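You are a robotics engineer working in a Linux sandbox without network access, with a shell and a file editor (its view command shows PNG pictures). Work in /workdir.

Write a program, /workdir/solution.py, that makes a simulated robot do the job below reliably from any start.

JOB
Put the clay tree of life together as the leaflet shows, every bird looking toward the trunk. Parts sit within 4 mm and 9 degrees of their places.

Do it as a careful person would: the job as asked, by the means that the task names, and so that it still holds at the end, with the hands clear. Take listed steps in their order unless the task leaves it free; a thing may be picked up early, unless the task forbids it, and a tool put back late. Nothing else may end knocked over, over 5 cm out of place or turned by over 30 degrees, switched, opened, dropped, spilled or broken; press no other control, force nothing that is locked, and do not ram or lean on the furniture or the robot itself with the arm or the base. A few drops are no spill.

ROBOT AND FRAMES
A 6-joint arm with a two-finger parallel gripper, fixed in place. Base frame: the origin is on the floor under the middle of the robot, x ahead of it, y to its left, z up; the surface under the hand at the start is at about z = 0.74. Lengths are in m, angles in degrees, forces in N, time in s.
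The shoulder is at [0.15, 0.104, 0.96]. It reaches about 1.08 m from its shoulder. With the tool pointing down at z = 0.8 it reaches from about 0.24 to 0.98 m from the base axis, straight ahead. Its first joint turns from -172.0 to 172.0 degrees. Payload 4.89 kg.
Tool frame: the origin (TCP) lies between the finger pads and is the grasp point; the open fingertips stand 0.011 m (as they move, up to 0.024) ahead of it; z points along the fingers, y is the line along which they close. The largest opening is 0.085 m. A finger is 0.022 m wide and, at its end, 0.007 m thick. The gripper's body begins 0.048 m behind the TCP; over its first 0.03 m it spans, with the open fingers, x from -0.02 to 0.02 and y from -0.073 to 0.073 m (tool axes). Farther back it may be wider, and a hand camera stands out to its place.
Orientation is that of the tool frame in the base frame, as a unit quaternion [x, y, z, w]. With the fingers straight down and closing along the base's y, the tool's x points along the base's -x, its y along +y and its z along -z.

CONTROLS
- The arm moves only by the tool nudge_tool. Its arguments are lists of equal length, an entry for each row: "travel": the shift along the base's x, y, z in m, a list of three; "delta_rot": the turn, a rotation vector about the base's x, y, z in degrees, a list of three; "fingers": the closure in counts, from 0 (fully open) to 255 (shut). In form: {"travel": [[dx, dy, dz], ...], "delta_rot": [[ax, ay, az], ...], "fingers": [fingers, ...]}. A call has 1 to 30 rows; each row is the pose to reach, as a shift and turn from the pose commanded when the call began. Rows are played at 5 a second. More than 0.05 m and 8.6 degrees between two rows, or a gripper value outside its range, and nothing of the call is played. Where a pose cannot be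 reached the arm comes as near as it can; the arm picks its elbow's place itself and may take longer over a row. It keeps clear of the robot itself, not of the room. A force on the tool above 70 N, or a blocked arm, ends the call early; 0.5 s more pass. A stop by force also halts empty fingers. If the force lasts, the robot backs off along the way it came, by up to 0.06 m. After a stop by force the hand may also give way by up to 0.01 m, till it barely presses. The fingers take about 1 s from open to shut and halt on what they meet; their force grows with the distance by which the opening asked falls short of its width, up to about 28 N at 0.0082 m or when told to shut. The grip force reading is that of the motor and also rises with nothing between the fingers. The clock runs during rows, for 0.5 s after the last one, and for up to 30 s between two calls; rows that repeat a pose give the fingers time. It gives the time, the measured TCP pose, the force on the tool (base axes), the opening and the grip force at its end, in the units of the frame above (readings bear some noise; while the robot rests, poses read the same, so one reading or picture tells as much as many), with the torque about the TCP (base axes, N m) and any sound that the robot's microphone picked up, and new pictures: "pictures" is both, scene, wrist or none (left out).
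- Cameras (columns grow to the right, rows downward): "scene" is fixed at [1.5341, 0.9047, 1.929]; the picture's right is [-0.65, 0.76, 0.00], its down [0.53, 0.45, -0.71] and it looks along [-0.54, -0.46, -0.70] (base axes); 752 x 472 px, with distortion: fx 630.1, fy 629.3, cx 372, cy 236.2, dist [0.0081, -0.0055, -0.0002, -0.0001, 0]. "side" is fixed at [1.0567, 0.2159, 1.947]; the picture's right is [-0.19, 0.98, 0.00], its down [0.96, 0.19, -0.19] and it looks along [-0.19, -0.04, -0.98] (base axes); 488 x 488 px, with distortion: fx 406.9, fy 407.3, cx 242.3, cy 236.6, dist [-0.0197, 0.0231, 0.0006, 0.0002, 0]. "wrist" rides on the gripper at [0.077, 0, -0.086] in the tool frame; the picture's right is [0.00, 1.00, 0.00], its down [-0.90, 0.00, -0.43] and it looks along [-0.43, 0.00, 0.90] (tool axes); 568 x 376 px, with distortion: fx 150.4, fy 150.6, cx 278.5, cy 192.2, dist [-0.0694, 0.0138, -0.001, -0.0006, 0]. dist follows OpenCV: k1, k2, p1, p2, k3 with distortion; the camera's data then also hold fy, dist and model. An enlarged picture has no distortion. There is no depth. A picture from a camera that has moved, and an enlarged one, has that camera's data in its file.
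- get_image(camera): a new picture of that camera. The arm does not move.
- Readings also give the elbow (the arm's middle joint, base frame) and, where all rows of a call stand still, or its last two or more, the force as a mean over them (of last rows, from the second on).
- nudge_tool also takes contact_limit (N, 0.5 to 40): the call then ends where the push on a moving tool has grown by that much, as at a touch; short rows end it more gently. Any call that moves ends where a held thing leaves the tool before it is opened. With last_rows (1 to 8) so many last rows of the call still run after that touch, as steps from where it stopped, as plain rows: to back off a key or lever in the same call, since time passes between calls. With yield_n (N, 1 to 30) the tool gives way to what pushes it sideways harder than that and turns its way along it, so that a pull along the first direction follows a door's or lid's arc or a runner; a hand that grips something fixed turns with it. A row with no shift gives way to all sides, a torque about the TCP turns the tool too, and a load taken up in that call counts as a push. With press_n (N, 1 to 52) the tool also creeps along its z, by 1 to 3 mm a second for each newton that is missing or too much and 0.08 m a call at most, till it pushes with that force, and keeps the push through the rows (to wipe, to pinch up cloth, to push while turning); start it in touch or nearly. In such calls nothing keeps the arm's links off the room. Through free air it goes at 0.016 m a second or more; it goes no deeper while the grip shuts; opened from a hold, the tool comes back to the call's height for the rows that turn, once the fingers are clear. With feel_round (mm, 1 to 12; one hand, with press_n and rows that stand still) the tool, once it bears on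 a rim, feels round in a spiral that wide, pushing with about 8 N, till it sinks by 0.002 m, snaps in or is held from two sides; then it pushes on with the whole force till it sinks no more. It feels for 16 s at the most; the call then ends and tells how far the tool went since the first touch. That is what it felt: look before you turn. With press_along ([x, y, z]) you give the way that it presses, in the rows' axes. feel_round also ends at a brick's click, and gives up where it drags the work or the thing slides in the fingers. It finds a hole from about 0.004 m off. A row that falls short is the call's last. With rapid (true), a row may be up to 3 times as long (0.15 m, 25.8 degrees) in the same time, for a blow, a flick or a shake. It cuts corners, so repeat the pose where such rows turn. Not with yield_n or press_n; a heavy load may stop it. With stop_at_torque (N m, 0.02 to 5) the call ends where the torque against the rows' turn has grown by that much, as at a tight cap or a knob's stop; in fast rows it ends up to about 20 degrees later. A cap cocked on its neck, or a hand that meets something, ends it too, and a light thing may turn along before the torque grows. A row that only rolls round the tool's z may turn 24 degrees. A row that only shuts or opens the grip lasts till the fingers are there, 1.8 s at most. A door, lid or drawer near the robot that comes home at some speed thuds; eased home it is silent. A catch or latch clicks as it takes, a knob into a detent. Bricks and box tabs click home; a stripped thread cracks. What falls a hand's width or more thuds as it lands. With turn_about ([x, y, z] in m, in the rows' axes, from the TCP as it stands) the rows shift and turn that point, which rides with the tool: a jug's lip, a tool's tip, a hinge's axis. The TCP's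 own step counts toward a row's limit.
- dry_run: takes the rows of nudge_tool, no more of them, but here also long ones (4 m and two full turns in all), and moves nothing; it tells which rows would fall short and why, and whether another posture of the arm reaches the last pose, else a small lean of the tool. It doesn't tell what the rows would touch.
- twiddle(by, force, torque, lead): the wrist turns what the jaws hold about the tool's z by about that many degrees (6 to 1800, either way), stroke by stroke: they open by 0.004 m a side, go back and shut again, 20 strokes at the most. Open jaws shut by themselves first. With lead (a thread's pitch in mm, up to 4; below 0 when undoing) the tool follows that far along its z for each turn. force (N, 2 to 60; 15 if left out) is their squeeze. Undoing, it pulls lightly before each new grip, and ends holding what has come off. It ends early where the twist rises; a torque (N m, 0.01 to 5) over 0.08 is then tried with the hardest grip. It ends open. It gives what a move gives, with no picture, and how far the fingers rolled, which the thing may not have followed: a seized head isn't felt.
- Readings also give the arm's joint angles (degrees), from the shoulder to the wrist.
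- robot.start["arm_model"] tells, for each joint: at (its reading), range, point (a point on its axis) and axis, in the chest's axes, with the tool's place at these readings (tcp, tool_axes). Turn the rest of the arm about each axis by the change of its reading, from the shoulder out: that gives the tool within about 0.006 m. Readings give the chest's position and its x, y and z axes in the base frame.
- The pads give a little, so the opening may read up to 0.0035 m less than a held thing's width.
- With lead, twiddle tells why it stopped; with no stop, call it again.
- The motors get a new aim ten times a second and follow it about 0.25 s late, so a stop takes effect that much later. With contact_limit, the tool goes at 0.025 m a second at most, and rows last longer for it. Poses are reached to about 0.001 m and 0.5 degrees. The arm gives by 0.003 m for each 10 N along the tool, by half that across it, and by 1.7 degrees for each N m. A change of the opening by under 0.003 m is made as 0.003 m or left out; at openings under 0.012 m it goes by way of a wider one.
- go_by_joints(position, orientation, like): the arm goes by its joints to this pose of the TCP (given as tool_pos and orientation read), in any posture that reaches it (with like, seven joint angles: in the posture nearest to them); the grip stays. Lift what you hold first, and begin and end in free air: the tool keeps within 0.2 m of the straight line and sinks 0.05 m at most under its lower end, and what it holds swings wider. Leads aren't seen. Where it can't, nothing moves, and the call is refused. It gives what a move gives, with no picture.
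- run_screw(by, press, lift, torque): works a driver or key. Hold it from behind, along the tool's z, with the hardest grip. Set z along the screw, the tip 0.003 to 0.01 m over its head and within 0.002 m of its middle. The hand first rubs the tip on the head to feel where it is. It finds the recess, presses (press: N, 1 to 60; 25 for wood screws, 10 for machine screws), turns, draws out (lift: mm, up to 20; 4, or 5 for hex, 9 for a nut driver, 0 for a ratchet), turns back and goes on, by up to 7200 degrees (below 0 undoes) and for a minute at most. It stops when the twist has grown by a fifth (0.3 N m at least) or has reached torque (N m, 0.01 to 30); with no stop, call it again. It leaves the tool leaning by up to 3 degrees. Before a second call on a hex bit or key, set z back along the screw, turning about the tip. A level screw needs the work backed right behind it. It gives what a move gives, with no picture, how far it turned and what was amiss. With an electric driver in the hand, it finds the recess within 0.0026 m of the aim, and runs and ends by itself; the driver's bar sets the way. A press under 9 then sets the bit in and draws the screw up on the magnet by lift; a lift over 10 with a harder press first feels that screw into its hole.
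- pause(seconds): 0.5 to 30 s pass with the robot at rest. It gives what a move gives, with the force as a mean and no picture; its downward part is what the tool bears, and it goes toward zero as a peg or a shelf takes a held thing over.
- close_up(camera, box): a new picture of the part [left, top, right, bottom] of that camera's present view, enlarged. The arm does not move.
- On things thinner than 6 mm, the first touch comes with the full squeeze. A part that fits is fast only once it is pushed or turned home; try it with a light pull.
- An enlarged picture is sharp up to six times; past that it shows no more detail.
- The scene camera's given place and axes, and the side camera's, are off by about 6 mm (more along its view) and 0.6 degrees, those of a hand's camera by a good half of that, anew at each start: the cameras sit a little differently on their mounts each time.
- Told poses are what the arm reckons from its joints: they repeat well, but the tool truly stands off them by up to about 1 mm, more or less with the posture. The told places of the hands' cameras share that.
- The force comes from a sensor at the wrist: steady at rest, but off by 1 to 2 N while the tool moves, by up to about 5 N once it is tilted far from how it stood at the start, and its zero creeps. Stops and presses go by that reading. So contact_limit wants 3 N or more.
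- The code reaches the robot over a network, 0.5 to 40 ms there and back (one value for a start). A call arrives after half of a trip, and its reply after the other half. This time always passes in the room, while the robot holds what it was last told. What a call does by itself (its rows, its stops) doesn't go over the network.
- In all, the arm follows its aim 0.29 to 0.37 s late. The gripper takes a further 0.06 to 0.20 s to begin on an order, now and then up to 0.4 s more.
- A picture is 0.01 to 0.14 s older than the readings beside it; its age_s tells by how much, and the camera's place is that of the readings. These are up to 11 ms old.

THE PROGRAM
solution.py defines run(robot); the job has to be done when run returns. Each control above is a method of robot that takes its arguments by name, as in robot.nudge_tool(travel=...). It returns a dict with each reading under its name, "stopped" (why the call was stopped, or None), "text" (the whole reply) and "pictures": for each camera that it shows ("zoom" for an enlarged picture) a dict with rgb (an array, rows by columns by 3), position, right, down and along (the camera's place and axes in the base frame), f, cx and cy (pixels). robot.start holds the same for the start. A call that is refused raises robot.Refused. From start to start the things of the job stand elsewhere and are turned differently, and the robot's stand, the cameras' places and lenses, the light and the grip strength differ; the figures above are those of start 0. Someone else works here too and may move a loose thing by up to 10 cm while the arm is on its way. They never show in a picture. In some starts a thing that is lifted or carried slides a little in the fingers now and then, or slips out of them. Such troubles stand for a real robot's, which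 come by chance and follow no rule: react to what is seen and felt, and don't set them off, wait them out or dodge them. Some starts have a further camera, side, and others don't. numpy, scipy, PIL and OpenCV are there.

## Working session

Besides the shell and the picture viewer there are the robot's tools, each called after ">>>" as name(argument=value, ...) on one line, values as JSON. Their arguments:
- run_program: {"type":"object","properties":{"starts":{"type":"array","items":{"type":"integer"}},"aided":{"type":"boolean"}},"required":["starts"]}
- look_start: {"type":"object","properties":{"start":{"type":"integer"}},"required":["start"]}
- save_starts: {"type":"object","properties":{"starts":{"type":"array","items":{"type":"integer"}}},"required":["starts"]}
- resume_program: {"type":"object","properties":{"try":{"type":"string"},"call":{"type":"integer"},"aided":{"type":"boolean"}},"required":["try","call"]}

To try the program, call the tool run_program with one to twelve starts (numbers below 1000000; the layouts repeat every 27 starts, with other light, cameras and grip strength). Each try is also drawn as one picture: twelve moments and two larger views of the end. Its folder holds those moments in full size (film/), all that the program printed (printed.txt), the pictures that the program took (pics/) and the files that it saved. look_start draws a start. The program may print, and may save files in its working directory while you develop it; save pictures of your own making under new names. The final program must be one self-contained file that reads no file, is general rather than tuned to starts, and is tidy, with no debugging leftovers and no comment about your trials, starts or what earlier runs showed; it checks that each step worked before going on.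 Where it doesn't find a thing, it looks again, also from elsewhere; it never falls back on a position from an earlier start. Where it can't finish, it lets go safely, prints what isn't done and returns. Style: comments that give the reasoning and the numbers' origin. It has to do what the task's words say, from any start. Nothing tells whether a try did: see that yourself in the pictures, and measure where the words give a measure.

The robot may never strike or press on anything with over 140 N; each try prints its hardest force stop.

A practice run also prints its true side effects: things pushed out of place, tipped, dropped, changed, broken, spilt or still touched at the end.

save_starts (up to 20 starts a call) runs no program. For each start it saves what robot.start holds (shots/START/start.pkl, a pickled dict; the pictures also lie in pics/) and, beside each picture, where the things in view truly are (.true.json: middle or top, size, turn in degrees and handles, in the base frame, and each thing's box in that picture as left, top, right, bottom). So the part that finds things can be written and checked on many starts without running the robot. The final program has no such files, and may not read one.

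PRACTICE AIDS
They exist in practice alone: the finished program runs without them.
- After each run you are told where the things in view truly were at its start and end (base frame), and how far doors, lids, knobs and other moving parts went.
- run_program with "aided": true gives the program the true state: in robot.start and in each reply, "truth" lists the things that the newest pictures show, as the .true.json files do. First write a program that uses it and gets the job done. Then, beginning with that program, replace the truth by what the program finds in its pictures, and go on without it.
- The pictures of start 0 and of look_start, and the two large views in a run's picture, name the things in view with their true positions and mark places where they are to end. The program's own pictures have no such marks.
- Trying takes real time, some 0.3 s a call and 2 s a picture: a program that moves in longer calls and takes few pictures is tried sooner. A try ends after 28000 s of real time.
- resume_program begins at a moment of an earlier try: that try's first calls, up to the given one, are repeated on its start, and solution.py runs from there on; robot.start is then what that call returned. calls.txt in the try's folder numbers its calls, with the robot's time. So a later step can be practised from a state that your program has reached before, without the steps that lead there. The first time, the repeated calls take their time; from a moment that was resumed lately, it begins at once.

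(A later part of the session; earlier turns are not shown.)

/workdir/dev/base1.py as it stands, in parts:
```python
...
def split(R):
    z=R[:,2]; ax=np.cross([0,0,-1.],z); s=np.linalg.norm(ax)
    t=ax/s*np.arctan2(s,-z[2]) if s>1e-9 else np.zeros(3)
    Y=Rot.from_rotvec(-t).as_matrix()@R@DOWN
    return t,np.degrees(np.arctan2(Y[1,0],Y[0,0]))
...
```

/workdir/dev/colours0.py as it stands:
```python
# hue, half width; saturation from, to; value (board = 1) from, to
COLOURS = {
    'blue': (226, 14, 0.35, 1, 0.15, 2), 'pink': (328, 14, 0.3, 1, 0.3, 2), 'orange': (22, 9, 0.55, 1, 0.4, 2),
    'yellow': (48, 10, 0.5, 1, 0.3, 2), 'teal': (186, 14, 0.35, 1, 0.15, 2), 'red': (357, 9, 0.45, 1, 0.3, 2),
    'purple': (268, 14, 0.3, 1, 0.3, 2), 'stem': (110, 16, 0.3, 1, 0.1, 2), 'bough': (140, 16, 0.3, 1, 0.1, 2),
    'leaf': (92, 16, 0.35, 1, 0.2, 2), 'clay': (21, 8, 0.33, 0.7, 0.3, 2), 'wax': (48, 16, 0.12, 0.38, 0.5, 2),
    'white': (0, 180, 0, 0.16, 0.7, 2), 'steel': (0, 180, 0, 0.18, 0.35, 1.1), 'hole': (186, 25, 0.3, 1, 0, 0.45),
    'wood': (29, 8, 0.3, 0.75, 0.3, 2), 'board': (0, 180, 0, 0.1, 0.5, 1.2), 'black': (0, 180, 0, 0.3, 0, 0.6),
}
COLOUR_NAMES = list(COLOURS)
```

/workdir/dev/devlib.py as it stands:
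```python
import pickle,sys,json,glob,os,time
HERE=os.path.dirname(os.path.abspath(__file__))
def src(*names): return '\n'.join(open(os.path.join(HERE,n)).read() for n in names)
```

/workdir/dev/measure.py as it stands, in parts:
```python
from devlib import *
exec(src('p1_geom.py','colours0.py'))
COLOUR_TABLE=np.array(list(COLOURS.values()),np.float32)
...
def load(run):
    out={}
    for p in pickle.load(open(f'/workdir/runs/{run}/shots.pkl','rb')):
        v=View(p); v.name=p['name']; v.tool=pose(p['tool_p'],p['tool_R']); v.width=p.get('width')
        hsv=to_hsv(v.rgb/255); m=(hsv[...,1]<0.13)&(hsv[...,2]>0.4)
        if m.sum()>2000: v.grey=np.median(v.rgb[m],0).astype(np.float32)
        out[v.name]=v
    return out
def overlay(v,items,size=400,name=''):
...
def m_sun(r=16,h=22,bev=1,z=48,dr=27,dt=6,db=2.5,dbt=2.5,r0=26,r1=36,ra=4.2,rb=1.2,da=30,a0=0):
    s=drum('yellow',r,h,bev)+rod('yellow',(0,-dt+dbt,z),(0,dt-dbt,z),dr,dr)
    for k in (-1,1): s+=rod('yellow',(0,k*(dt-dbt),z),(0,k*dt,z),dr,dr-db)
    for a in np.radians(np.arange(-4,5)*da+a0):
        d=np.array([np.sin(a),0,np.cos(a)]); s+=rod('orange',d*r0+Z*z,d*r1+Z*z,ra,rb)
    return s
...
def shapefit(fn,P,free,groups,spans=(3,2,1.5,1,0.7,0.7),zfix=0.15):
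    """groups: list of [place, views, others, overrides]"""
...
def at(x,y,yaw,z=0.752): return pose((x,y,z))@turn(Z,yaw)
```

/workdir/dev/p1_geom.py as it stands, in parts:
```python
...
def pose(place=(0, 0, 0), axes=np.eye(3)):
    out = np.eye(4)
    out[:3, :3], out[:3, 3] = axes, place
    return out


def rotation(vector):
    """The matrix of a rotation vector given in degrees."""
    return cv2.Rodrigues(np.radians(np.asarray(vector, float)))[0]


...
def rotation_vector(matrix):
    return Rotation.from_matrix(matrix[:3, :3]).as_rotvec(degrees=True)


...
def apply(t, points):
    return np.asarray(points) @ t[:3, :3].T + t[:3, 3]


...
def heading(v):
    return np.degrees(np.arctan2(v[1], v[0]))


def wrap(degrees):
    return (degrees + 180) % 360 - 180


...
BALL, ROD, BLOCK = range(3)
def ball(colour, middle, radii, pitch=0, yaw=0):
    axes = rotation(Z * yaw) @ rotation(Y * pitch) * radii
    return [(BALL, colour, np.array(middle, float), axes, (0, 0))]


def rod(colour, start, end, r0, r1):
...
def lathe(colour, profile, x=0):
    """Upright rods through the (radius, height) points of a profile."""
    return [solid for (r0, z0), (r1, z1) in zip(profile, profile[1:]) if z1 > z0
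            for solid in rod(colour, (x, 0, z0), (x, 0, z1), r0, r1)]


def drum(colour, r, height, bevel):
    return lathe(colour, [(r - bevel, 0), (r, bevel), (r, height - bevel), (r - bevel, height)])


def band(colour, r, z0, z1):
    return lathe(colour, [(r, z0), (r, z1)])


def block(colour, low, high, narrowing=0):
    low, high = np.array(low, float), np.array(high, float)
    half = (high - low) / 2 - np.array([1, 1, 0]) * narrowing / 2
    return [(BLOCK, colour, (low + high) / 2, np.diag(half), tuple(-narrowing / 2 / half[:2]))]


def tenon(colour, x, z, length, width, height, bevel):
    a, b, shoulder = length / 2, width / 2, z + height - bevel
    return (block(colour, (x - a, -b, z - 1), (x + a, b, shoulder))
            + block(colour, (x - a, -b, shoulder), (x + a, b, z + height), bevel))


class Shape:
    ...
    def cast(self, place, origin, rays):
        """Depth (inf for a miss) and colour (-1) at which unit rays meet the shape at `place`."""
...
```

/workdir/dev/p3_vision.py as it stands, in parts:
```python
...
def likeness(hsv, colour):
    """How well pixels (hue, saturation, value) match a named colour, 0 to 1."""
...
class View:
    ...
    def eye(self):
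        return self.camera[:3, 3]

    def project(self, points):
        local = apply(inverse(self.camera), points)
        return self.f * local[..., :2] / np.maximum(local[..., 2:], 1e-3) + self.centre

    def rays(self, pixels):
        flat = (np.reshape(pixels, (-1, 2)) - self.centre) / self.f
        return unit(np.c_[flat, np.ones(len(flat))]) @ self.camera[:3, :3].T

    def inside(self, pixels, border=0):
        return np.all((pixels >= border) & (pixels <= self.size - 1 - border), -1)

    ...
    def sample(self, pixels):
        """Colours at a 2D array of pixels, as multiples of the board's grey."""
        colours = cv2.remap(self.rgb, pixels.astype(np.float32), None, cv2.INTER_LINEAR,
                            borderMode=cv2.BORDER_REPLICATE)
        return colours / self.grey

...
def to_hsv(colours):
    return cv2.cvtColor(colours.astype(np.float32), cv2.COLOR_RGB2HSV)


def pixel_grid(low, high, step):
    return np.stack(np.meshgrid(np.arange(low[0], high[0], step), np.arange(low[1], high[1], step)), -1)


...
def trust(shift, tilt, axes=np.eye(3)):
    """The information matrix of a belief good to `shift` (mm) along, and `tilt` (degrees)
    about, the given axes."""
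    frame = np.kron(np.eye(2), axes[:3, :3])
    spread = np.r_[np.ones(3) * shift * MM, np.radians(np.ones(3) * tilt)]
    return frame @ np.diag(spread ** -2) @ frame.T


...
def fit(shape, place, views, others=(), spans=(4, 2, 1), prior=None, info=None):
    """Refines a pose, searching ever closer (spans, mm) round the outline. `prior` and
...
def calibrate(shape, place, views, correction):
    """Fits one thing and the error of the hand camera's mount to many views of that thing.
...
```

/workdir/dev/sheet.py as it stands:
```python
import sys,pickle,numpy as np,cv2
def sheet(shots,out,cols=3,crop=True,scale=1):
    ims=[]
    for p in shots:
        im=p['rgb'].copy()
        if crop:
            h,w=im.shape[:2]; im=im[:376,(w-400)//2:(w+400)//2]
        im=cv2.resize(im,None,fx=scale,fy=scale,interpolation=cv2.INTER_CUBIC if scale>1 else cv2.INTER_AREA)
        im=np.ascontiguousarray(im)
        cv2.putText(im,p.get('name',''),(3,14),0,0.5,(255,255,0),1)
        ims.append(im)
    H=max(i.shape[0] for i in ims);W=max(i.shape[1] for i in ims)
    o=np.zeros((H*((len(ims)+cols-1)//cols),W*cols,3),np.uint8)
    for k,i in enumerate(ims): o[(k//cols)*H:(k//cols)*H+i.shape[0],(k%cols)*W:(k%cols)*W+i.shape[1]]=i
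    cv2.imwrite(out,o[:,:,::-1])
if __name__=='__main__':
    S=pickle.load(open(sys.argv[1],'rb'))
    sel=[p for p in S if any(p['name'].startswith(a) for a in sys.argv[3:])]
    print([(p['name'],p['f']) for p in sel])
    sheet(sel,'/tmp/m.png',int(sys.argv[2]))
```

View /tmp/m.png

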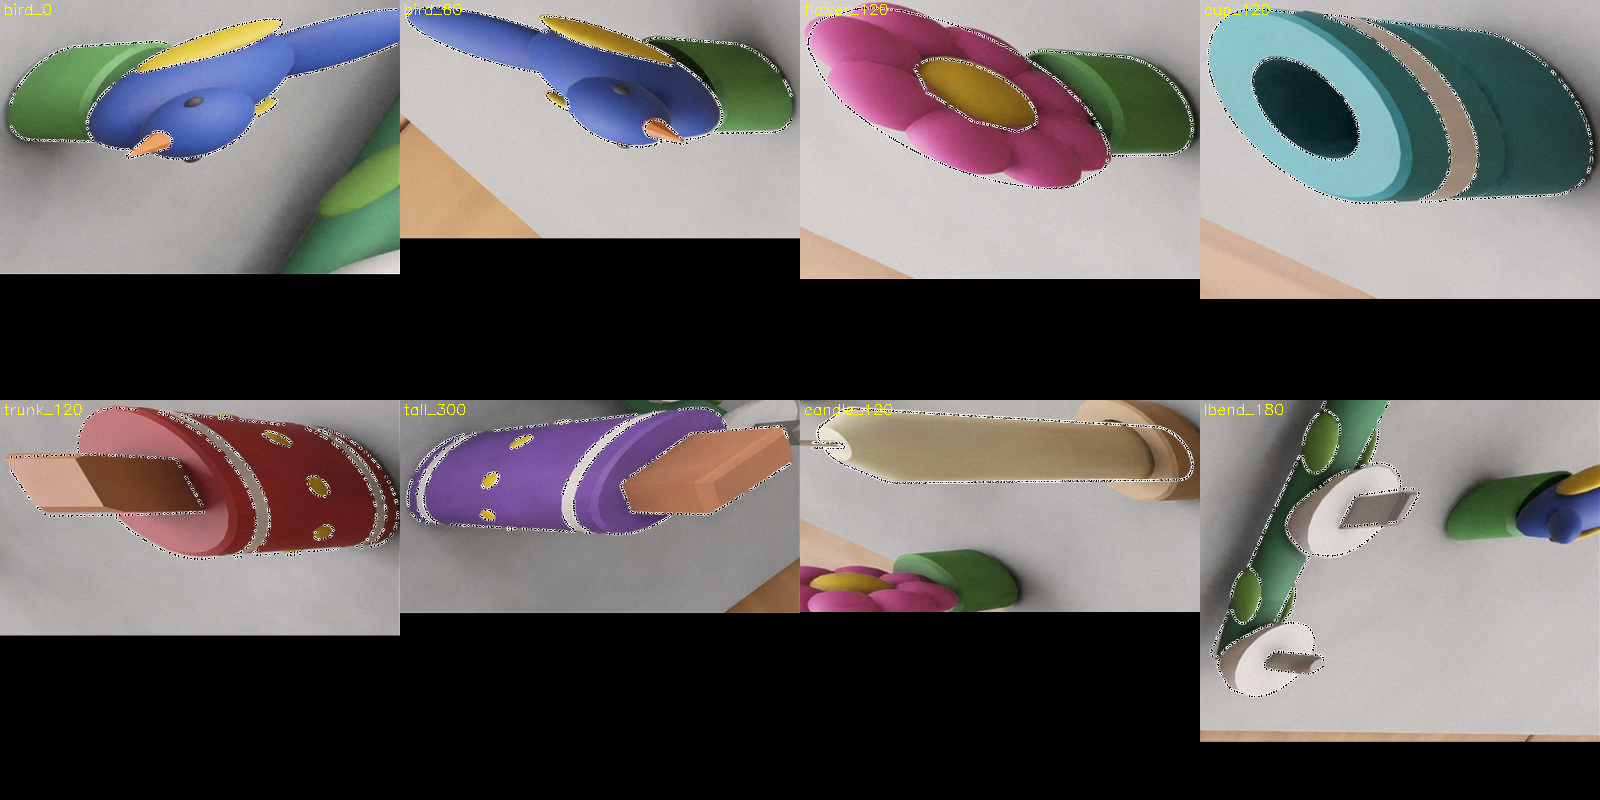

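```bash
cd /workdir/dev; cat > m3.py <<'E'
import measure
from measure import *
V=load('004_start1'); W=load('003_start0'); R,corr,corr0=pickle.load(open('shapes1.pkl','rb')); Pf,_,fpl=pickle.load(open('foot1.pkl','rb'))
for v in V.values(): v.camera=v.told@corr
for v in W.values(): v.camera=v.told@corr0
def vs(V,k): return [v for n,v in V.items() if n.startswith(k+'_') and 'scene' not in n]
def tenon2(colour,x,z,length,width,height,bevel,bh):
    a,b,sh=length/2,width/2,z+height-bh
    return block(colour,(x-a,-b,z-1),(x+a,b,sh))+block(colour,(x-a,-b,sh),(x+a,b,z+height),bevel)
def m_flower(colour='pink',r=9,h=15,bev=1,z=29,pr=10.5,pa=5.6,pb=4.2,pc=5.6,ca=6,cb=5.4,n=8,ph=0):
    s=drum('stem',r,h,bev)+ball('yellow',(0,0,z),(ca,cb,ca))
    for a in np.arange(n)*360/n+ph: s+=ball(colour,(pr*np.cos(np.radians(a)),0,z+pr*np.sin(np.radians(a))),(pa,pb,pc),-a)
    return s
def m_bough(n=3,r=18,h=30,bev=1,b0=12,b1=18,br=18.15,tl=18,tw=12,th=17,tb=1,tbh=2.5,x0=48,x1=92,x2=135,dr=12,dz=24,dr1=11.3,dz1=20,dr0=6.4,dz0=12.6,pl=8,pw=4,ph=12,pb=0.9,pbh=2,rr=3,
            az0=13.4,az1=10,az2=10,az3=11,ar=6.4,ar3=5.9,lx0=28,lx1=72,lx2=115,ly=6,lz=11,la=9.2,lb=1.8,lc=4,lp=25,xm=34,xe=120):
    s=drum('bough',r,h,bev)+band('yellow',br,b0,b1)+tenon2('clay',0,h,tl,tw,th,tb,tbh)
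    xs=[x0,x1,x2][:n]
    arm=[(16,az0,ar),(xm,az1,ar),(xe,az2,ar),(xs[-1],az3,ar3)]
    for k in (-1,1):
        for (xa,za,ra),(xb,zb,rb) in zip(arm,arm[1:]): s+=rod('bough',(k*xa,0,za),(k*xb,0,zb),ra,rb)
        for i,x in enumerate(xs):
            s+=lathe('white',[(dr0,dz0),(dr1,dz1),(dr,dz)],k*x)
            s+=tenon2('steel',k*x,dz,pl,pw,ph,pb,pbh) if i<2 else lathe('steel',[(rr,dz),(rr,dz+ph-pbh),(rr-pb,dz+ph)],k*x)
            for y in (-ly,ly): s+=ball('leaf',(k*[lx0,lx1,lx2][i],y,lz),(la,lb,lc),-k*lp)
    return s
def m_trunk(colour='red',r=17,h=45,bev=1,b0=5,b1=8,br=17.15,dr=16.5,da=1.2,db=2.7,tl=18,tw=12,th=17,tb=1,tbh=2.5):
    s=drum(colour,r,h,bev)+band('white',br,b0,b1)+band('white',br,h-b1,h-b0)+tenon2('clay',0,h,tl,tw,th,tb,tbh)
    for a in range(0,360,45): s+=ball('yellow',(dr*np.cos(np.radians(a)),dr*np.sin(np.radians(a)),h/2),(da,db,db),0,a)
    return s
def m_cand(r=7,h=60,r1=3,h1=66,h2=71,hr=14,hh=10):
    return lathe('wax',[(r,0),(r,h),(r1,h1)])+band('white',0.5,h1,h2)+drum('wood',hr,hh,0.8)
def m_foot2(r=70,h=22,r3=17,h3=42,lr=49.5,lz=30,la=11.5,lb=5.7,lc=2.4,lp=0):
    s=lathe('clay',[(r,0),(r,h),(r3,h3)])+tenon2('clay',0,h3,18,12,17,1,2.5)
    for a in range(0,360,30): s+=ball('stem',(lr*np.cos(np.radians(a)),lr*np.sin(np.radians(a)),lz),(la,lb,lc),lp,a)
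    return s
L=[]
Z0=0.7518
def do(name,fn,P,free,G,show=2,pre=(6,3,2)):
    for g in G: g[0]=fit(Shape(fn(**{**P,**g[3]})),g[0],g[1],g[2],pre,info=trust((10,10,0.3),(0.3,0.3,10))).place; g.append(Z0)
    P=shapefit(fn,P,free.split(),G,(3,2,1.5,1,1,0.7,0.7),0.3); R[name]=P
    for v in G[0][1][:show]: L.append(overlay(v,[(Shape(fn(**{**P,**G[0][3]})),G[0][0])]))
if __name__=='__main__':
  for n,ph in ((8,0),(7,90),(7,-90),(8,22.5)):
    G=[[at(0.7678,-0.2069,-119),vs(V,'flower'),[],{}],[at(0.7375,-0.0517,-139),vs(W,'flower'),[],{}]]
    print(n,ph,[round(fit(Shape(m_flower(n=n,ph=ph)),g[0],g[1]).agreement,2) for g in G])
  do('flower',m_flower,{},'z pr pa pb pc ca cb',G,1)
  do('trunk',m_trunk,{},'h th tb tbh',[[at(0.68,0.292,-60),vs(V,'trunk'),[],{}],[at(0.851,0.07,-49),vs(W,'trunk'),[],{}]],0)
  do('candle',m_cand,{},'r h r1 h1 h2 hr hh',[[at(0.76,0.076,0),vs(V,'candle'),[],{}],[at(0.851,0.225,0),vs(W,'candle'),[],{}]],1)
  do('lb',m_bough,{},'x0 x1 x2 dr dz dr1 dz1 dr0 dz0 ph pb pbh rr az0 az1 az2 az3 ar3 lx0 lx1 lx2 xm xe',[[at(0.55,-0.131,89),vs(V,'lbend')+vs(V,'lb'),[],{}],[at(0.643,0.016,90),vs(W,'lb')+vs(W,'lbend'),[],{}]],1)
  do('sb',m_bough,{**R['lb'],'n':2,'x1':90,'xe':75},'x0 x1 dz az0 az1 az2 az3 ar3 lx0 lx1 xe',[[at(0.557,0.349,89),vs(V,'sb'),[],{}]],1)
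  do('foot',m_foot2,{},'r h r3 lr lz la lb lc',[[fpl,vs(V,'foot'),[],{}]],0)
  # the sun: find its place first
  for D,x,y in ((V,0.715,0.43),(W,0.655,0.655)):
    sh=Shape(m_sun()); best=None
    for dx in (-0.02,-0.01,0,0.01,0.02):
      for dy in (-0.02,-0.01,0,0.01,0.02):
        for yaw in range(0,180,20):
            pl=at(x+dx,y+dy,yaw); sc=0
            for v in vs(D,'sun'):
                hsv=to_hsv(v.sample(v.project(apply(pl,sh.points[::9]))[None])); sc+=np.maximum(likeness(hsv,2),likeness(hsv,3)).mean()
            if best is None or sc>best[0]: best=(sc,pl)
    f=fit(sh,best[1],vs(D,'sun'),spans=(8,6,4,3,2),info=trust((10,10,0.3),(0.3,0.3,10))); print(f.place[:3,3],heading(f.place[:3,0]),f.agreement)
    R.setdefault('sunpl',[]).append(f.place)
  do('sun',m_sun,{},'r h z dr dt db dbt r1 ra rb da',[[R['sunpl'][0],vs(V,'sun'),[],{}],[R['sunpl'][1],vs(W,'sun'),[],{}]],2)
  L+= [overlay(v,[(Shape(m_sun(**R['sun'])),fit(Shape(m_sun(**R['sun'])),R['sunpl'][1],vs(W,'sun')).place)]) for v in vs(W,'sun')[:2]]
  pickle.dump(R,open('shapes2.pkl','wb'))
  sheet(L,'/tmp/m.png',4,crop=False)
E
export OMP_NUM_THREADS=1 OPENBLAS_NUM_THREADS=1; time python3 m3.py | grep -v '^    '
```

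```text
8 0 [np.float64(0.76), np.float64(0.81)]
7 90 [np.float64(0.58), np.float64(0.59)]
7 -90 [np.float64(0.55), np.float64(0.65)]
8 22.5 [np.float64(0.5), np.float64(0.52)]
m_flower agree 0.73 z=28.90 pr=10.69 pa=5.61 pb=4.16 pc=5.57 ca=7.07 cb=5.48
m_trunk agree 0.76 h=44.95 th=16.67 tb=0.72 tbh=1.50(±0.3)
m_cand agree 0.78 r=6.98 h=59.86 r1=2.68 h1=66.37 h2=70.83(±1.5) hr=12.98 hh=11.82
m_bough agree 0.63 x0=48.02 x1=92.01 x2=135.09 dr=12.00 dz=23.98 dr1=11.73 dz1=20.50 dr0=6.05(±0.3) dz0=12.06(±0.4) ph=12.23 pb=1.12 pbh=1.88 rr=2.96 az0=14.93 az1=10.17 az2=10.16 az3=14.00(±0.3) ar3=6.42 lx0=28.01 lx1=72.02 lx2=115.07 xm=33.89(±0.5) xe=117.24(±0.7)
m_bough agree 0.63 x0=46.08 x1=90.05 dz=24.10 az0=15.27(±0.5) az1=10.12 az2=10.24 az3=14.09(±0.3) ar3=6.17 lx0=26.08 lx1=70.05 xe=72.88(±1.0)
m_foot2 agree 0.91 r=69.90 h=21.91 r3=17.38(±0.4) lr=49.21 lz=29.89 la=11.75 lb=5.71 lc=2.54
[0.71246223 0.40498311 0.75195183] 69.58610130896152 0.29333333333333333
[0.64005213 0.65156044 0.75209321] 77.803428268361 0.21905339805825244
m_sun agree 0.25 r=15.93 h=21.30 z=46.62 dr=25.77(±0.5) dt=6.91 db=4.01(±0.5) dbt=3.22(±0.7) r1=35.12(±0.5) ra=3.86 rb=1.02 da=30.07
real	0m34.806s
user	0m34.727s
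sys	0m0.076s
```

View /tmp/m.png

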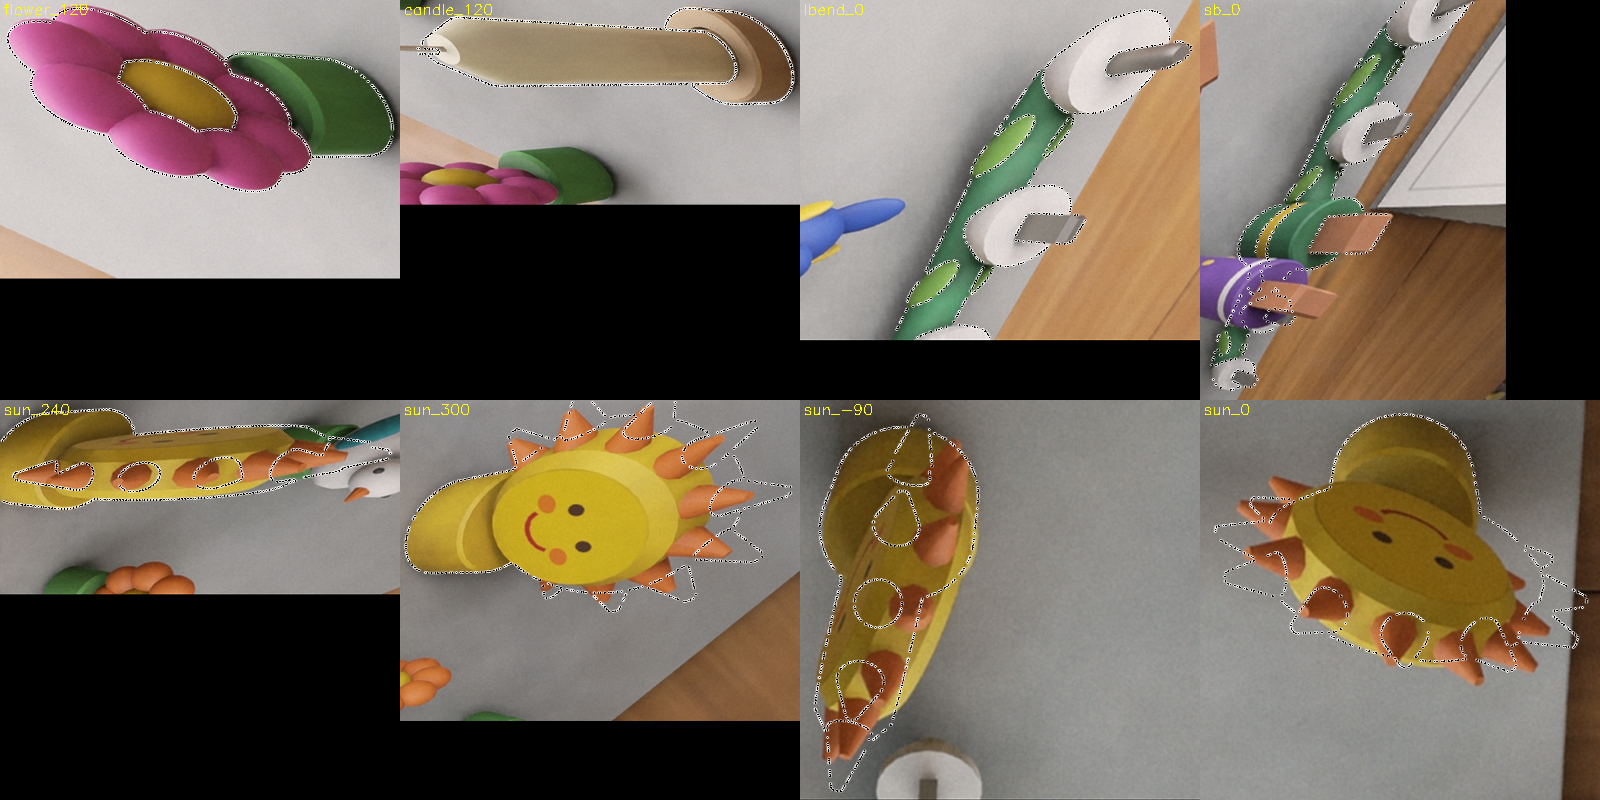

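```bash
cd /workdir/dev; cat > m4.py <<'E'
from m3 import *
R.update(pickle.load(open('shapes2.pkl','rb')))
P=dict(z=43,dr=24,r0=23,r1=32,dt=7,h=21)
G=[[at(0.7125,0.405,69),vs(V,'sun'),[],{}],[at(0.640,0.6516,66),vs(W,'sun'),[],{}]]
do('sun',m_sun,P,'r h z dr dt db dbt r1 ra rb da',G,0,(8,6,4,3,2))
do('sun',m_sun,R['sun'],'r h z dr dt db dbt r1 ra rb da',[g[:4] for g in G],2,(3,2))
L+= [overlay(v,[(Shape(m_sun(**R['sun'])),G[1][0])]) for v in vs(W,'sun')[:2]]
sheet(L,'/tmp/m2.png',4,crop=False)
ims=[]
for s in (0,4,10,13):
    D=load(f'006_start{s}'); ims+= [dict(rgb=D[k].rgb,name=f'{s} {k}') for k in ('wide','st_0','st_0.28')]
sheet(ims,'/tmp/m.png',3,crop=False,scale=0.9)
a=cv2.imread('/tmp/m.png');b=cv2.imread('/tmp/m2.png'); b=cv2.resize(b,(a.shape[1],b.shape[0]*a.shape[1]//b.shape[1])); cv2.imwrite('/tmp/m.png',np.vstack([b,a]))
E
export OMP_NUM_THREADS=1 OPENBLAS_NUM_THREADS=1; time python3 m4.py
```

```text
m_sun agree 0.91 r=15.94 h=21.44 z=43.85 dr=23.01 dt=7.14 db=3.33 dbt=3.11 r1=31.99 ra=3.96 rb=0.97 da=29.90
    [712.4 404.8 752.3] 68.9
    [639.9 651.6 751.8] 64.5
m_sun agree 0.91 r=15.93 h=21.52 z=43.86 dr=23.01 dt=7.13 db=3.31 dbt=3.11 r1=31.98 ra=3.96 rb=0.98 da=29.90
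    [712.4 404.9 752.3] 68.9
    [639.9 651.6 751.8] 64.5
real	0m6.848s
user	0m6.775s
sys	0m0.116s
```

View /tmp/m.png

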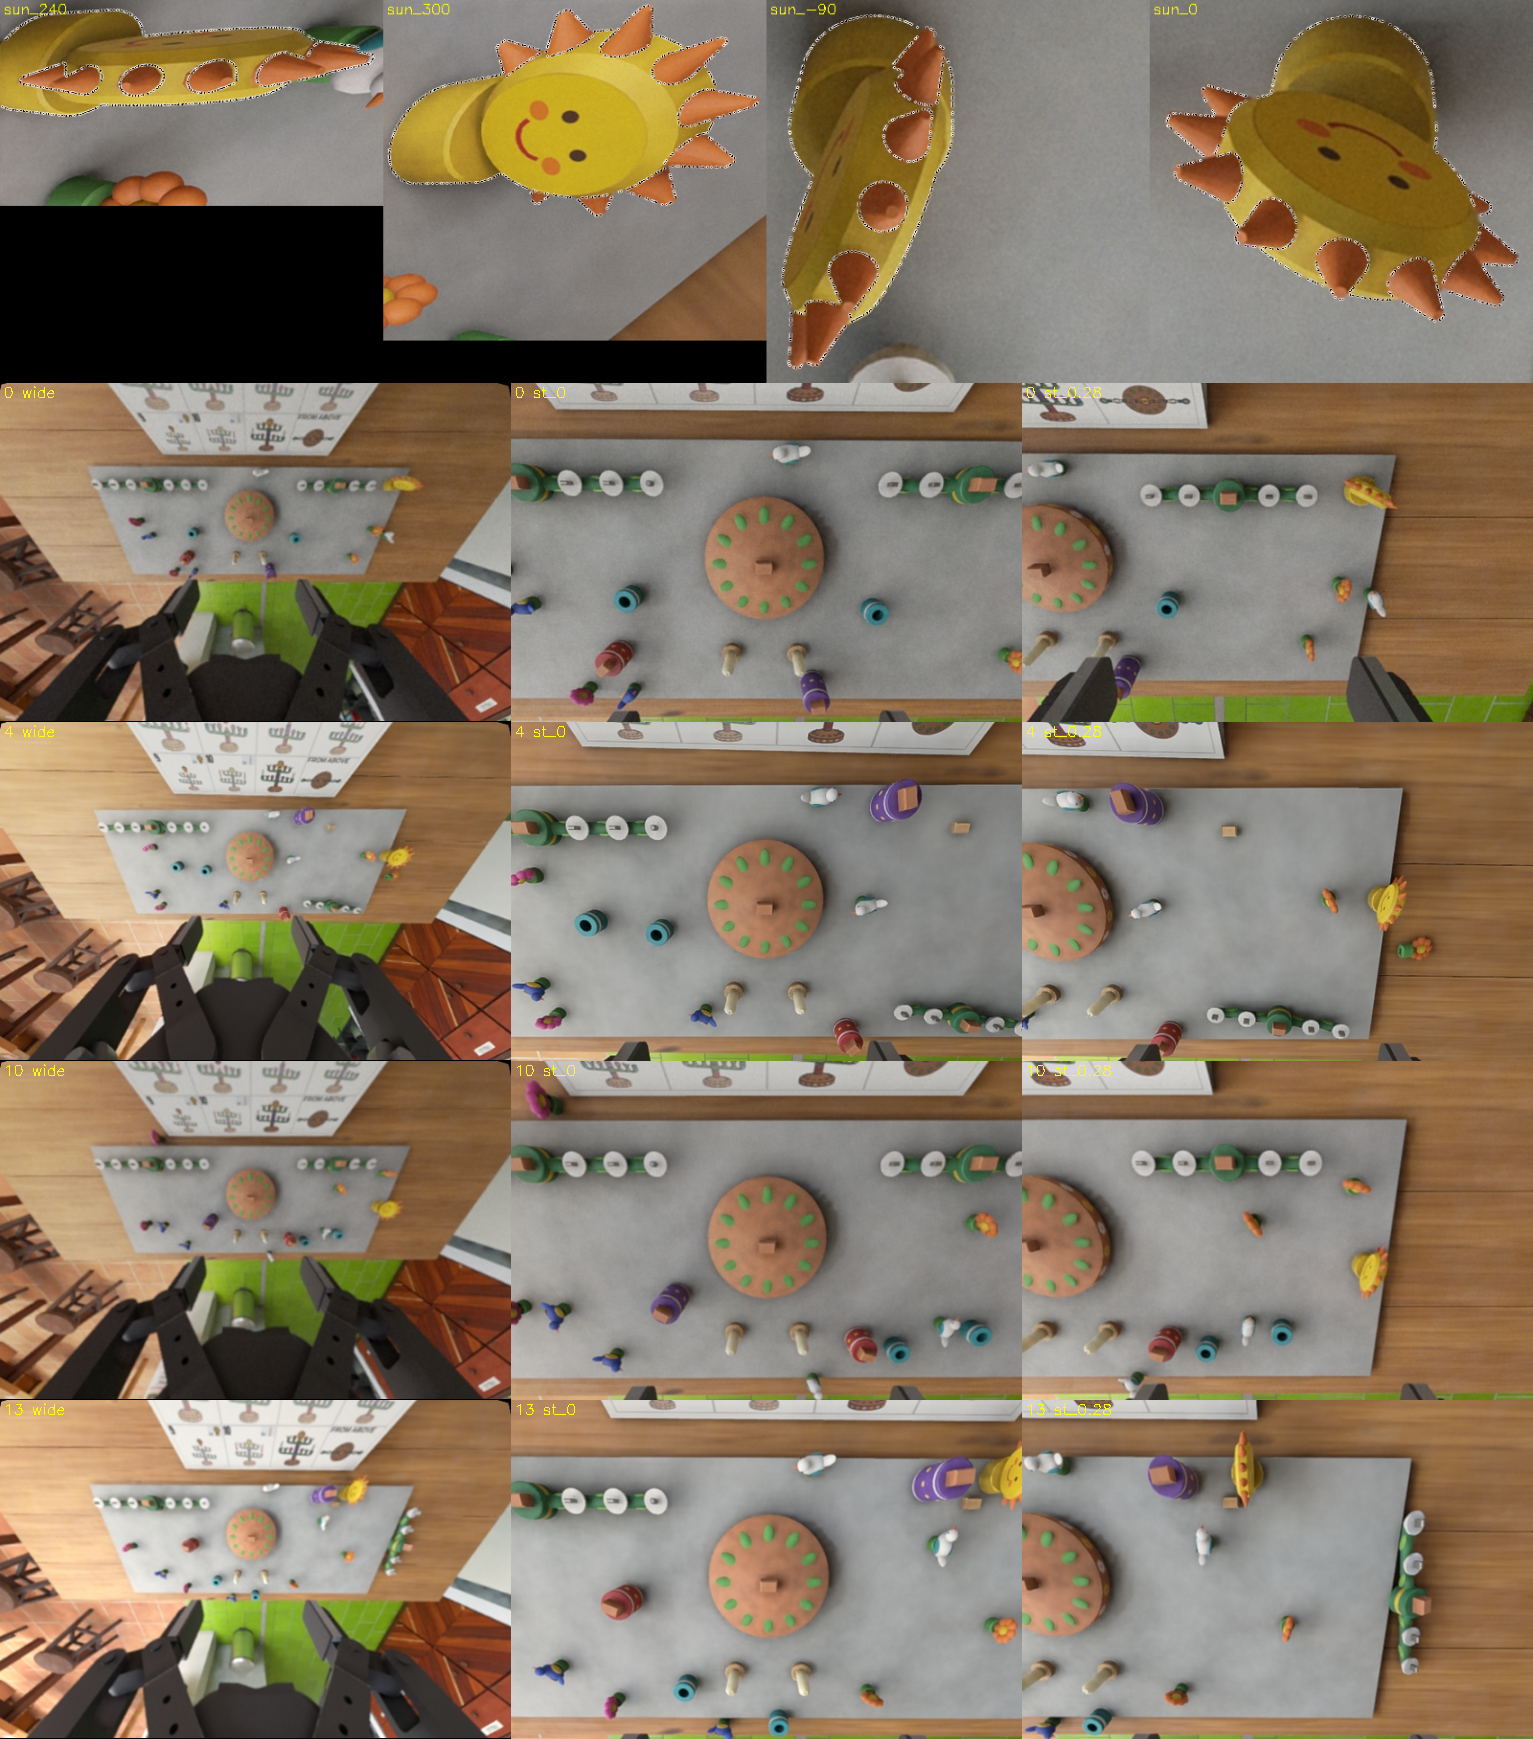

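```bash
cd /workdir/dev; python3 - <<'E'
s=open('p1_geom.py').read()
s=s.replace('''def tenon(colour, x, z, length, width, height, bevel):
    a, b, shoulder = length / 2, width / 2, z + height - bevel
    return (block(colour, (x - a, -b, z - 1), (x + a, b, shoulder))
            + block(colour, (x - a, -b, shoulder), (x + a, b, z + height), bevel))
''','''def tenon(colour, x, z, length, width, height, bevel=1):
    a, b, shoulder = length / 2, width / 2, z + height - 2 * bevel
    return (block(colour, (x - a, -b, z - 1), (x + a, b, shoulder))
            + block(colour, (x - a, -b, shoulder), (x + a, b, z + height), bevel))
''')
open('p1_geom.py','w').write(s)
E
cat > p2_shapes.py <<'E'


# ---------------------------------------------------------------------------
# The kit. Sizes (mm) were measured on enlarged pictures from several sides.
# A part's origin is the middle of its underside; x is the long way of its
# socket and tenon, which for a bird is the way it looks.
# ---------------------------------------------------------------------------

def circle(radius, count):
    """(x, y, degrees) of evenly spaced places."""
    return [(radius * np.cos(np.radians(a)), radius * np.sin(np.radians(a)), a)
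            for a in np.arange(count) * 360 / count]


def foot_solids():
    solids = lathe('clay', [(70, 0), (70, 22), (17.4, 42)]) + tenon('clay', 0, 42, 18, 12, 17)
    for x, y, a in circle(49.2, 12):
        solids += ball('stem', (x, y, 30), (11.7, 5.7, 2.5), yaw=a)
    return solids


def trunk_solids(colour, height):
    solids = drum(colour, 17, height, 0.9) + tenon('clay', 0, height, 18, 12, 17)
    solids += band('white', 17.15, 5, 8) + band('white', 17.15, height - 8, height - 5)
    for x, y, a in circle(16.5, 8):
        solids += ball('yellow', (x, y, height / 2), (1.2, 2.7, 2.7), yaw=a)
    return solids


def bough_solids(stations):
    solids = drum('bough', 18, 30, 0.9) + band('yellow', 18.15, 12, 18) + tenon('clay', 0, 30, 18, 12, 17)
    arm = [(16, 15), (34, 10.1), (stations[-1] - 17.5, 10.1), (stations[-1], 14)]
    for side in (-1, 1):
        for (x0, z0), (x1, z1) in zip(arm, arm[1:]):
            solids += rod('bough', (side * x0, 0, z0), (side * x1, 0, z1), 6.4, 6.4)
        for number, x in enumerate(stations):
            solids += lathe('white', [(6, 12), (11.7, 20.5), (12, 24)], side * x)
            solids += (tenon('steel', side * x, 24, 8, 4, 12) if number < 2
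                       else lathe('steel', [(3, 24), (3, 34), (2, 36)], side * x))
            for y in (-6, 6):
                solids += ball('leaf', (side * (x - 20), y, 11), (9.2, 1.8, 4), pitch=-side * 25)
    return solids


def bird_solids(colour, wing):
    return (drum('stem', 9, 15, 1) + ball(colour, (0, 0, 23), (13.8, 8.45, 8.95))
            + ball(colour, (10.5, 0, 34), (5.95,) * 3) + rod('orange', (15, 0, 34), (21.6, 0, 34), 2.2, 0.2)
            + ball(colour, (-14, 0, 28.8), (10.1, 4.45, 2.3), pitch=44)
            + ball(wing, (-2, -7.4, 24), (8.45, 1.75, 4.5), pitch=20)
            + ball(wing, (-2, 7.4, 24), (8.45, 1.75, 4.5), pitch=20))


def flower_solids(colour):
    solids = drum('stem', 9, 15, 1) + ball('yellow', (0, 0, 29), (7, 5.5, 7))
    for x, z, _ in circle(10.7, 8):
        solids += ball(colour, (x, 0, 29 + z), (5.6, 4.15, 5.6))
    return solids


def cup_solids():
    # The holes for the candle and for the pin are drawn as dark spots.
    return (drum('teal', 14, 30, 0.7) + band('white', 14.15, 20, 24)
            + band('hole', 7.4, 29, 30.03) + band('hole', 3.4, -0.03, 1))


def sun_solids():
    solids = drum('yellow', 16, 21.7, 1) + rod('yellow', (0, -4, 44), (0, 4, 44), 23, 23)
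    for side in (-1, 1):
        solids += rod('yellow', (0, 4 * side, 44), (0, 7.1 * side, 44), 23, 19.7)
    for x, z, a in circle(1, 12):
        if not 210 < a < 330:
            solids += rod('orange', (23 * x, 0, 44 + 23 * z), (32 * x, 0, 44 + 32 * z), 4, 1)
    return solids


def candle_solids():
    return lathe('wax', [(7, 0), (7, 60), (2.8, 66.2)])


SHAPES = {
    'foot': Shape(foot_solids()),
    'short trunk': Shape(trunk_solids('red', 45)),
    'tall trunk': Shape(trunk_solids('purple', 62)),
    'long bough': Shape(bough_solids((48, 92, 135))),
    'short bough': Shape(bough_solids((46, 90))),
    'blue bird': Shape(bird_solids('blue', 'yellow')),
    'white bird': Shape(bird_solids('white', 'teal')),
    'pink flower': Shape(flower_solids('pink')),
    'orange flower': Shape(flower_solids('orange')),
    'cup': Shape(cup_solids()),
    'sun': Shape(sun_solids()),
    'candle': Shape(candle_solids()),
}
E
cat > m5.py <<'E'
import measure
from measure import *
exec(src('p2_shapes.py'))
def truth(s):
    seen={}
    for f in sorted(glob.glob(f'/workdir/shots/{s}/pics/*.true.json')):
        for t in json.load(open(f))['things']: seen[(t['name'],tuple(t['centre']))]=t
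    return list(seen.values())
def m_board(a=800,b=320,h=12): return block('board',(-a/2,-b/2,-0.3),(a/2,b/2,0))
def m_leaf(w=420,h=297,lp=55):
    R=rotation(X*lp)
    return [(BLOCK,'white',R@np.array([0,h/2,0]),R@np.diag([w/2,h/2,0.5]),(0,0))]
def prep(s):
    V=load(f'006_start{s}'); T=truth(s); foot=[t for t in T if t['name']=='tree foot'][0]
    fv=[v for n,v in V.items() if n.startswith('foot')]
    pl,corr=calibrate(SHAPES['foot'],at(*foot['centre'][:2],foot['yaw']),fv,np.eye(4))
    for n,v in V.items():
        if 'scene' not in n: v.camera=v.told@corr
    return V,T,pl,corr,fv
if __name__=='__main__':
  stats={};GB=[];GL=[];L=[]
  for s in (0,2,3,4,8,9,10,11,12,13):
    V,T,pl,corr,fv=prep(s)
    yaw=[t for t in T if t['name']=='long bough'][0]['yaw']
    foot=[t for t in T if t['name']=='tree foot'][0]
    print(s,np.round((pl[:3,3]-[*foot['centre'][:2],0.752])*1000,1),np.round(corr[:3,3]*1000,1),np.round(rotation_vector(corr),2),[round(fit(SHAPES['foot'],pl,[v],spans=(1,),info=trust(.001,.001)).agreement,2) for v in fv],[tuple(v.grey.astype(int).tolist()) for v in [V['st_0'],V['st_0.28']]+fv[:2]])
    st=[V[k] for k in('st_-0.28','st_0','st_0.28')]
    base=at(*pl[:2,3],yaw)
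    b=fit(Shape(m_board()),base@pose((0,-0.03,0)),st,spans=(30,20,10,5),info=trust((50,50,0.2),(0.05,0.05,5))).place
    GB.append([b,st,[],{}])
    names={'short trunk piece':['short trunk'],'tall trunk piece':['tall trunk'],'clay bird':['blue bird','white bird'],'clay flower':['pink flower','orange flower'],'candle cup':['cup'],'short candle':['candle'],'tree foot':['foot']}
    for t in T:
        if t['tilt']: continue
        c=[fit(SHAPES[k],at(*t['centre'][:2],t['yaw'],t['foot_top_z'][0]),st,spans=(3,2),info=trust((2,2,0.3),(0.3,0.3,2))) for k in names.get(t['name'],[t['name']])]
        i=int(np.argmax([f.agreement for f in c])); k=names.get(t['name'],[t['name']])[i]; sh=SHAPES[k]
        for v in st+fv:
            p=v.project(apply(c[i].place,sh.points)); lo=np.maximum(p.min(0),0);hi=np.minimum(p.max(0),v.size-1)
            if np.any(hi-lo<5): continue
            g=pixel_grid(np.floor(lo),hi,1.0); lab=sh.cast(c[i].place,v.eye,v.rays(g))[1].reshape(g.shape[:2]); hsv=to_hsv(v.sample(g))
            for cl in set(lab.ravel())-{-1}:
                m=cv2.erode((lab==cl).astype(np.uint8),np.ones((4,4),np.uint8),borderValue=0)>0
                if m.sum()>5: stats.setdefault((COLOUR_NAMES[cl],k if COLOUR_NAMES[cl] in('white','stem','clay') else ''),[]).append((s,hsv[m][::max(1,m.sum()//200)]))
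    for v in st:
        for nm,pts in(('board',np.random.uniform([-.38,-.14,0],[.38,.14,0],(500,3))),('wood',np.random.uniform([-.6,0.17,-.012],[.6,.19,-.012],(300,3))),('wood',np.random.uniform([.42,-.15,-.012],[.6,.19,-.012],(300,3)))):
            p=v.project(apply(b,pts)); p=p[v.inside(p)]
            if len(p): stats.setdefault((nm,''),[]).append((s,to_hsv(v.sample(p[None]))[0]))
  for k in sorted(stats):
    a=np.vstack([x for s,x in stats[k]]); h0=COLOURS[k[0]][0]; a[:,0]=wrap(a[:,0]-h0)+h0
    q=np.percentile(a,[4,50,96],axis=0); per=[np.median(np.vstack([x for s2,x in stats[k] if s2==s]),0) for s in {s for s,x in stats[k]}]; per=np.array(per); per[:,0]=wrap(per[:,0]-h0)+h0
    print(k,len(a),'H',q[:,0].round(),'S',q[:,1].round(2),'V',q[:,2].round(2),'| per start H',per[:,0].min().round(),per[:,0].max().round(),'S',per[:,1].min().round(2),per[:,1].max().round(2))
  P=shapefit(m_board,{},['a','b'],GB[:4],(8,5,4,3,3,2,2))
  pickle.dump([g[0] for g in GB],open('boards.pkl','wb'))
E
export OMP_NUM_THREADS=1 OPENBLAS_NUM_THREADS=1; time python3 m5.py | sed 's/np.float64//g'
```

```text
0 [ 0.1  0.4 -0.1] [ 2.6 -0.6  2. ] [-0.34  0.26  0.16] [(0.96), (1.0), (0.97), (1.0), (0.96)] [(138, 138, 135), (142, 142, 139), (142, 142, 139), (148, 147, 144)]
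2 [-0.2  0.9  0.2] [ 1.8 -1.6 -2.2] [ 0.35 -0.3   0.36] [(0.95), (1.0), (0.95), (1.0), (0.96)] [(145, 151, 154), (130, 136, 138), (142, 149, 152), (150, 157, 160)]
3 [-1.4 -0.2 -0.4] [  1.2   1.3 -11.9] [-0.17  0.14 -0.31] [(0.96), (1.0), (0.98), (1.0), (0.96)] [(153, 157, 162), (153, 157, 162), (138, 141, 146), (146, 150, 154)]
4 [0.  0.9 0.3] [ 4.2  1.1 -8.9] [ 0.22 -0.22  0.17] [(0.97), (1.0), (0.98), (1.0), (0.97)] [(141, 142, 139), (149, 151, 149), (168, 169, 166), (151, 152, 150)]
8 [0.3 0.1 0.1] [-2.  -2.4 -8. ] [ 0.29 -0.15  0.01] [(0.96), (1.0), (0.96), (1.0), (0.95)] [(131, 132, 134), (130, 131, 133), (122, 124, 126), (134, 135, 137)]
9 [-0.8 -0.2 -0.3] [-2.2  0.4  4.6] [ 0.07 -0.02  0.15] [(0.96), (1.0), (0.97), (1.0), (0.97)] [(144, 145, 147), (154, 155, 158), (156, 156, 158), (145, 146, 147)]
10 [ 0.6 -1.1  0.5] [-2.8  0.5 -0.5] [-0.09  0.18 -0.18] [(0.96), (1.0), (0.98), (1.0), (0.97)] [(143, 141, 139), (152, 150, 148), (157, 155, 153), (146, 144, 142)]
11 [-0.3  0.9  0.1] [ 3.5  2.4 -3.2] [0.2  0.26 0.59] [(1.0), (1.0), (0.87), (1.0), (0.96)] [(148, 152, 153), (151, 155, 156), (163, 167, 168), (163, 167, 167)]
12 [-0.7 -1.2  0.1] [-1.1 -0.6  0.7] [0.12 0.08 0.32] [(0.96), (1.0), (0.98), (1.0), (0.98)] [(154, 156, 159), (156, 158, 160), (147, 149, 151), (133, 134, 136)]
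13 [-0.7 -0.2  0.1] [-3.2 -1.5  5.9] [ 0.32  0.24 -0.52] [(0.92), (1.0), (0.97), (1.0), (0.97)] [(162, 163, 163), (159, 160, 159), (157, 159, 158), (155, 156, 155)]
('blue', '') 6349 H [226. 228. 232.] S [0.44 0.57 0.66] V [0.57 0.96 1.23] | per start H 227.0 229.0 S 0.55 0.59
('board', '') 10066 H [-164.   21.  163.] S [0.   0.01 0.49] V [0.59 0.99 1.23] | per start H -171.0 138.0 S 0.01 0.02
('bough', '') 9921 H [121. 138. 144.] S [0.27 0.37 0.47] V [0.35 0.67 0.87] | per start H 135.0 141.0 S 0.36 0.39
('clay', 'foot') 16136 H [19. 22. 25.] S [0.38 0.46 0.53] V [0.77 1.12 1.35] | per start H 21.0 22.0 S 0.44 0.47
('clay', 'long bough') 4420 H [20. 22. 26.] S [0.38 0.45 0.65] V [0.49 1.15 1.33] | per start H 21.0 23.0 S 0.42 0.46
('clay', 'short bough') 3165 H [20. 21. 24.] S [0.42 0.47 0.57] V [0.63 1.1  1.26] | per start H 20.0 22.0 S 0.46 0.49
('clay', 'short trunk') 3547 H [18. 21. 26.] S [0.34 0.49 0.67] V [0.46 1.12 1.32] | per start H 21.0 22.0 S 0.47 0.51
('clay', 'tall trunk') 4887 H [15. 21. 24.] S [0.34 0.47 0.63] V [0.49 1.1  1.27] | per start H 20.0 22.0 S 0.46 0.57
('hole', '') 3068 H [ 52. 189. 325.] S [0.04 0.73 1.  ] V [0.04 0.18 0.59] | per start H 184.0 191.0 S 0.6 0.83
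('leaf', '') 1439 H [90. 93. 96.] S [0.36 0.46 0.5 ] V [0.7  0.95 1.19] | per start H 92.0 94.0 S 0.46 0.47
('orange', '') 4545 H [-15.  22.  25.] S [0.04 0.67 0.77] V [0.53 1.18 1.42] | per start H 21.0 24.0 S 0.1 0.69
('pink', '') 4864 H [322. 328. 345.] S [0.47 0.58 0.68] V [0.54 1.01 1.38] | per start H 326.0 331.0 S 0.54 0.61
('purple', '') 7534 H [263. 269. 383.] S [0.12 0.45 0.51] V [0.35 0.7  1.04] | per start H 266.0 271.0 S 0.37 0.48
('red', '') 6673 H [357. 360. 380.] S [0.15 0.6  0.74] V [0.35 0.78 1.12] | per start H 355.0 414.0 S 0.56 0.64
('steel', '') 2403 H [-40.  31.  56.] S [0.01 0.07 0.15] V [0.53 0.7  1.22] | per start H 30.0 37.0 S 0.04 0.09
('stem', 'blue bird') 1243 H [ 51. 102. 118.] S [0.31 0.49 0.6 ] V [0.24 0.39 0.9 ] | per start H 91.0 112.0 S 0.43 0.54
('stem', 'foot') 17562 H [ 97. 110. 113.] S [0.35 0.42 0.46] V [0.81 0.99 1.15] | per start H 108.0 111.0 S 0.41 0.43
('stem', 'orange flower') 2372 H [-16. 107. 115.] S [0.03 0.43 0.56] V [0.33 0.66 1.  ] | per start H 105.0 110.0 S 0.08 0.47
('stem', 'pink flower') 2710 H [ 75.  99. 114.] S [0.33 0.51 0.64] V [0.19 0.39 0.77] | per start H 95.0 106.0 S 0.44 0.55
('stem', 'white bird') 2090 H [ 99. 112. 123.] S [0.31 0.43 0.52] V [0.36 0.67 0.94] | per start H 108.0 115.0 S 0.39 0.49
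('teal', '') 10558 H [ 28. 187. 190.] S [0.11 0.52 0.61] V [0.3  0.89 1.13] | per start H 186.0 187.0 S 0.45 0.56
('wax', '') 26394 H [ 9. 38. 49.] S [0.08 0.24 0.44] V [0.33 0.96 1.4 ] | per start H 37.0 41.0 S 0.23 0.28
('white', 'cup') 511 H [-32.  22.  47.] S [0.02 0.11 0.23] V [0.26 0.6  1.27] | per start H 24.0 49.0 S 0.04 0.2
('white', 'long bough') 6971 H [-105.   18.   56.] S [0.01 0.02 0.19] V [0.58 1.27 1.4 ] | per start H -135.0 141.0 S 0.01 0.04
('white', 'short bough') 3913 H [-129.    6.   57.] S [0.01 0.02 0.05] V [1.03 1.22 1.31] | per start H -129.0 46.0 S 0.01 0.04
('white', 'short trunk') 350 H [ 7. 24. 33.] S [0.11 0.25 0.37] V [0.34 0.78 0.97] | per start H 24.0 30.0 S 0.14 0.26
('white', 'tall trunk') 741 H [-53.  22.  39.] S [0.02 0.1  0.21] V [0.32 0.81 1.34] | per start H 24.0 31.0 S 0.08 0.19
('white', 'white bird') 4933 H [-150.   11.   73.] S [0.01 0.02 0.07] V [0.78 1.24 1.47] | per start H -150.0 134.0 S 0.01 0.04
('wood', '') 7064 H [25. 29. 31.] S [0.13 0.52 0.59] V [0.72 0.93 1.22] | per start H 28.0 29.0 S 0.51 0.54
('yellow', '') 1167 H [ 1. 40. 48.] S [0.04 0.75 0.86] V [0.36 0.76 1.37] | per start H 38.0 48.0 S 0.04 0.83
m_board agree 0.27 a=799.53 b=325.61
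    [763.8 251.2 749.7] 89.9
    [665.7 297.7 751.7] 90.2
    [674.  230.2 753.1] 88.2
    [665.6 249.7 753. ] 91.1
real	0m13.729s
user	0m13.421s
sys	0m0.370s
```

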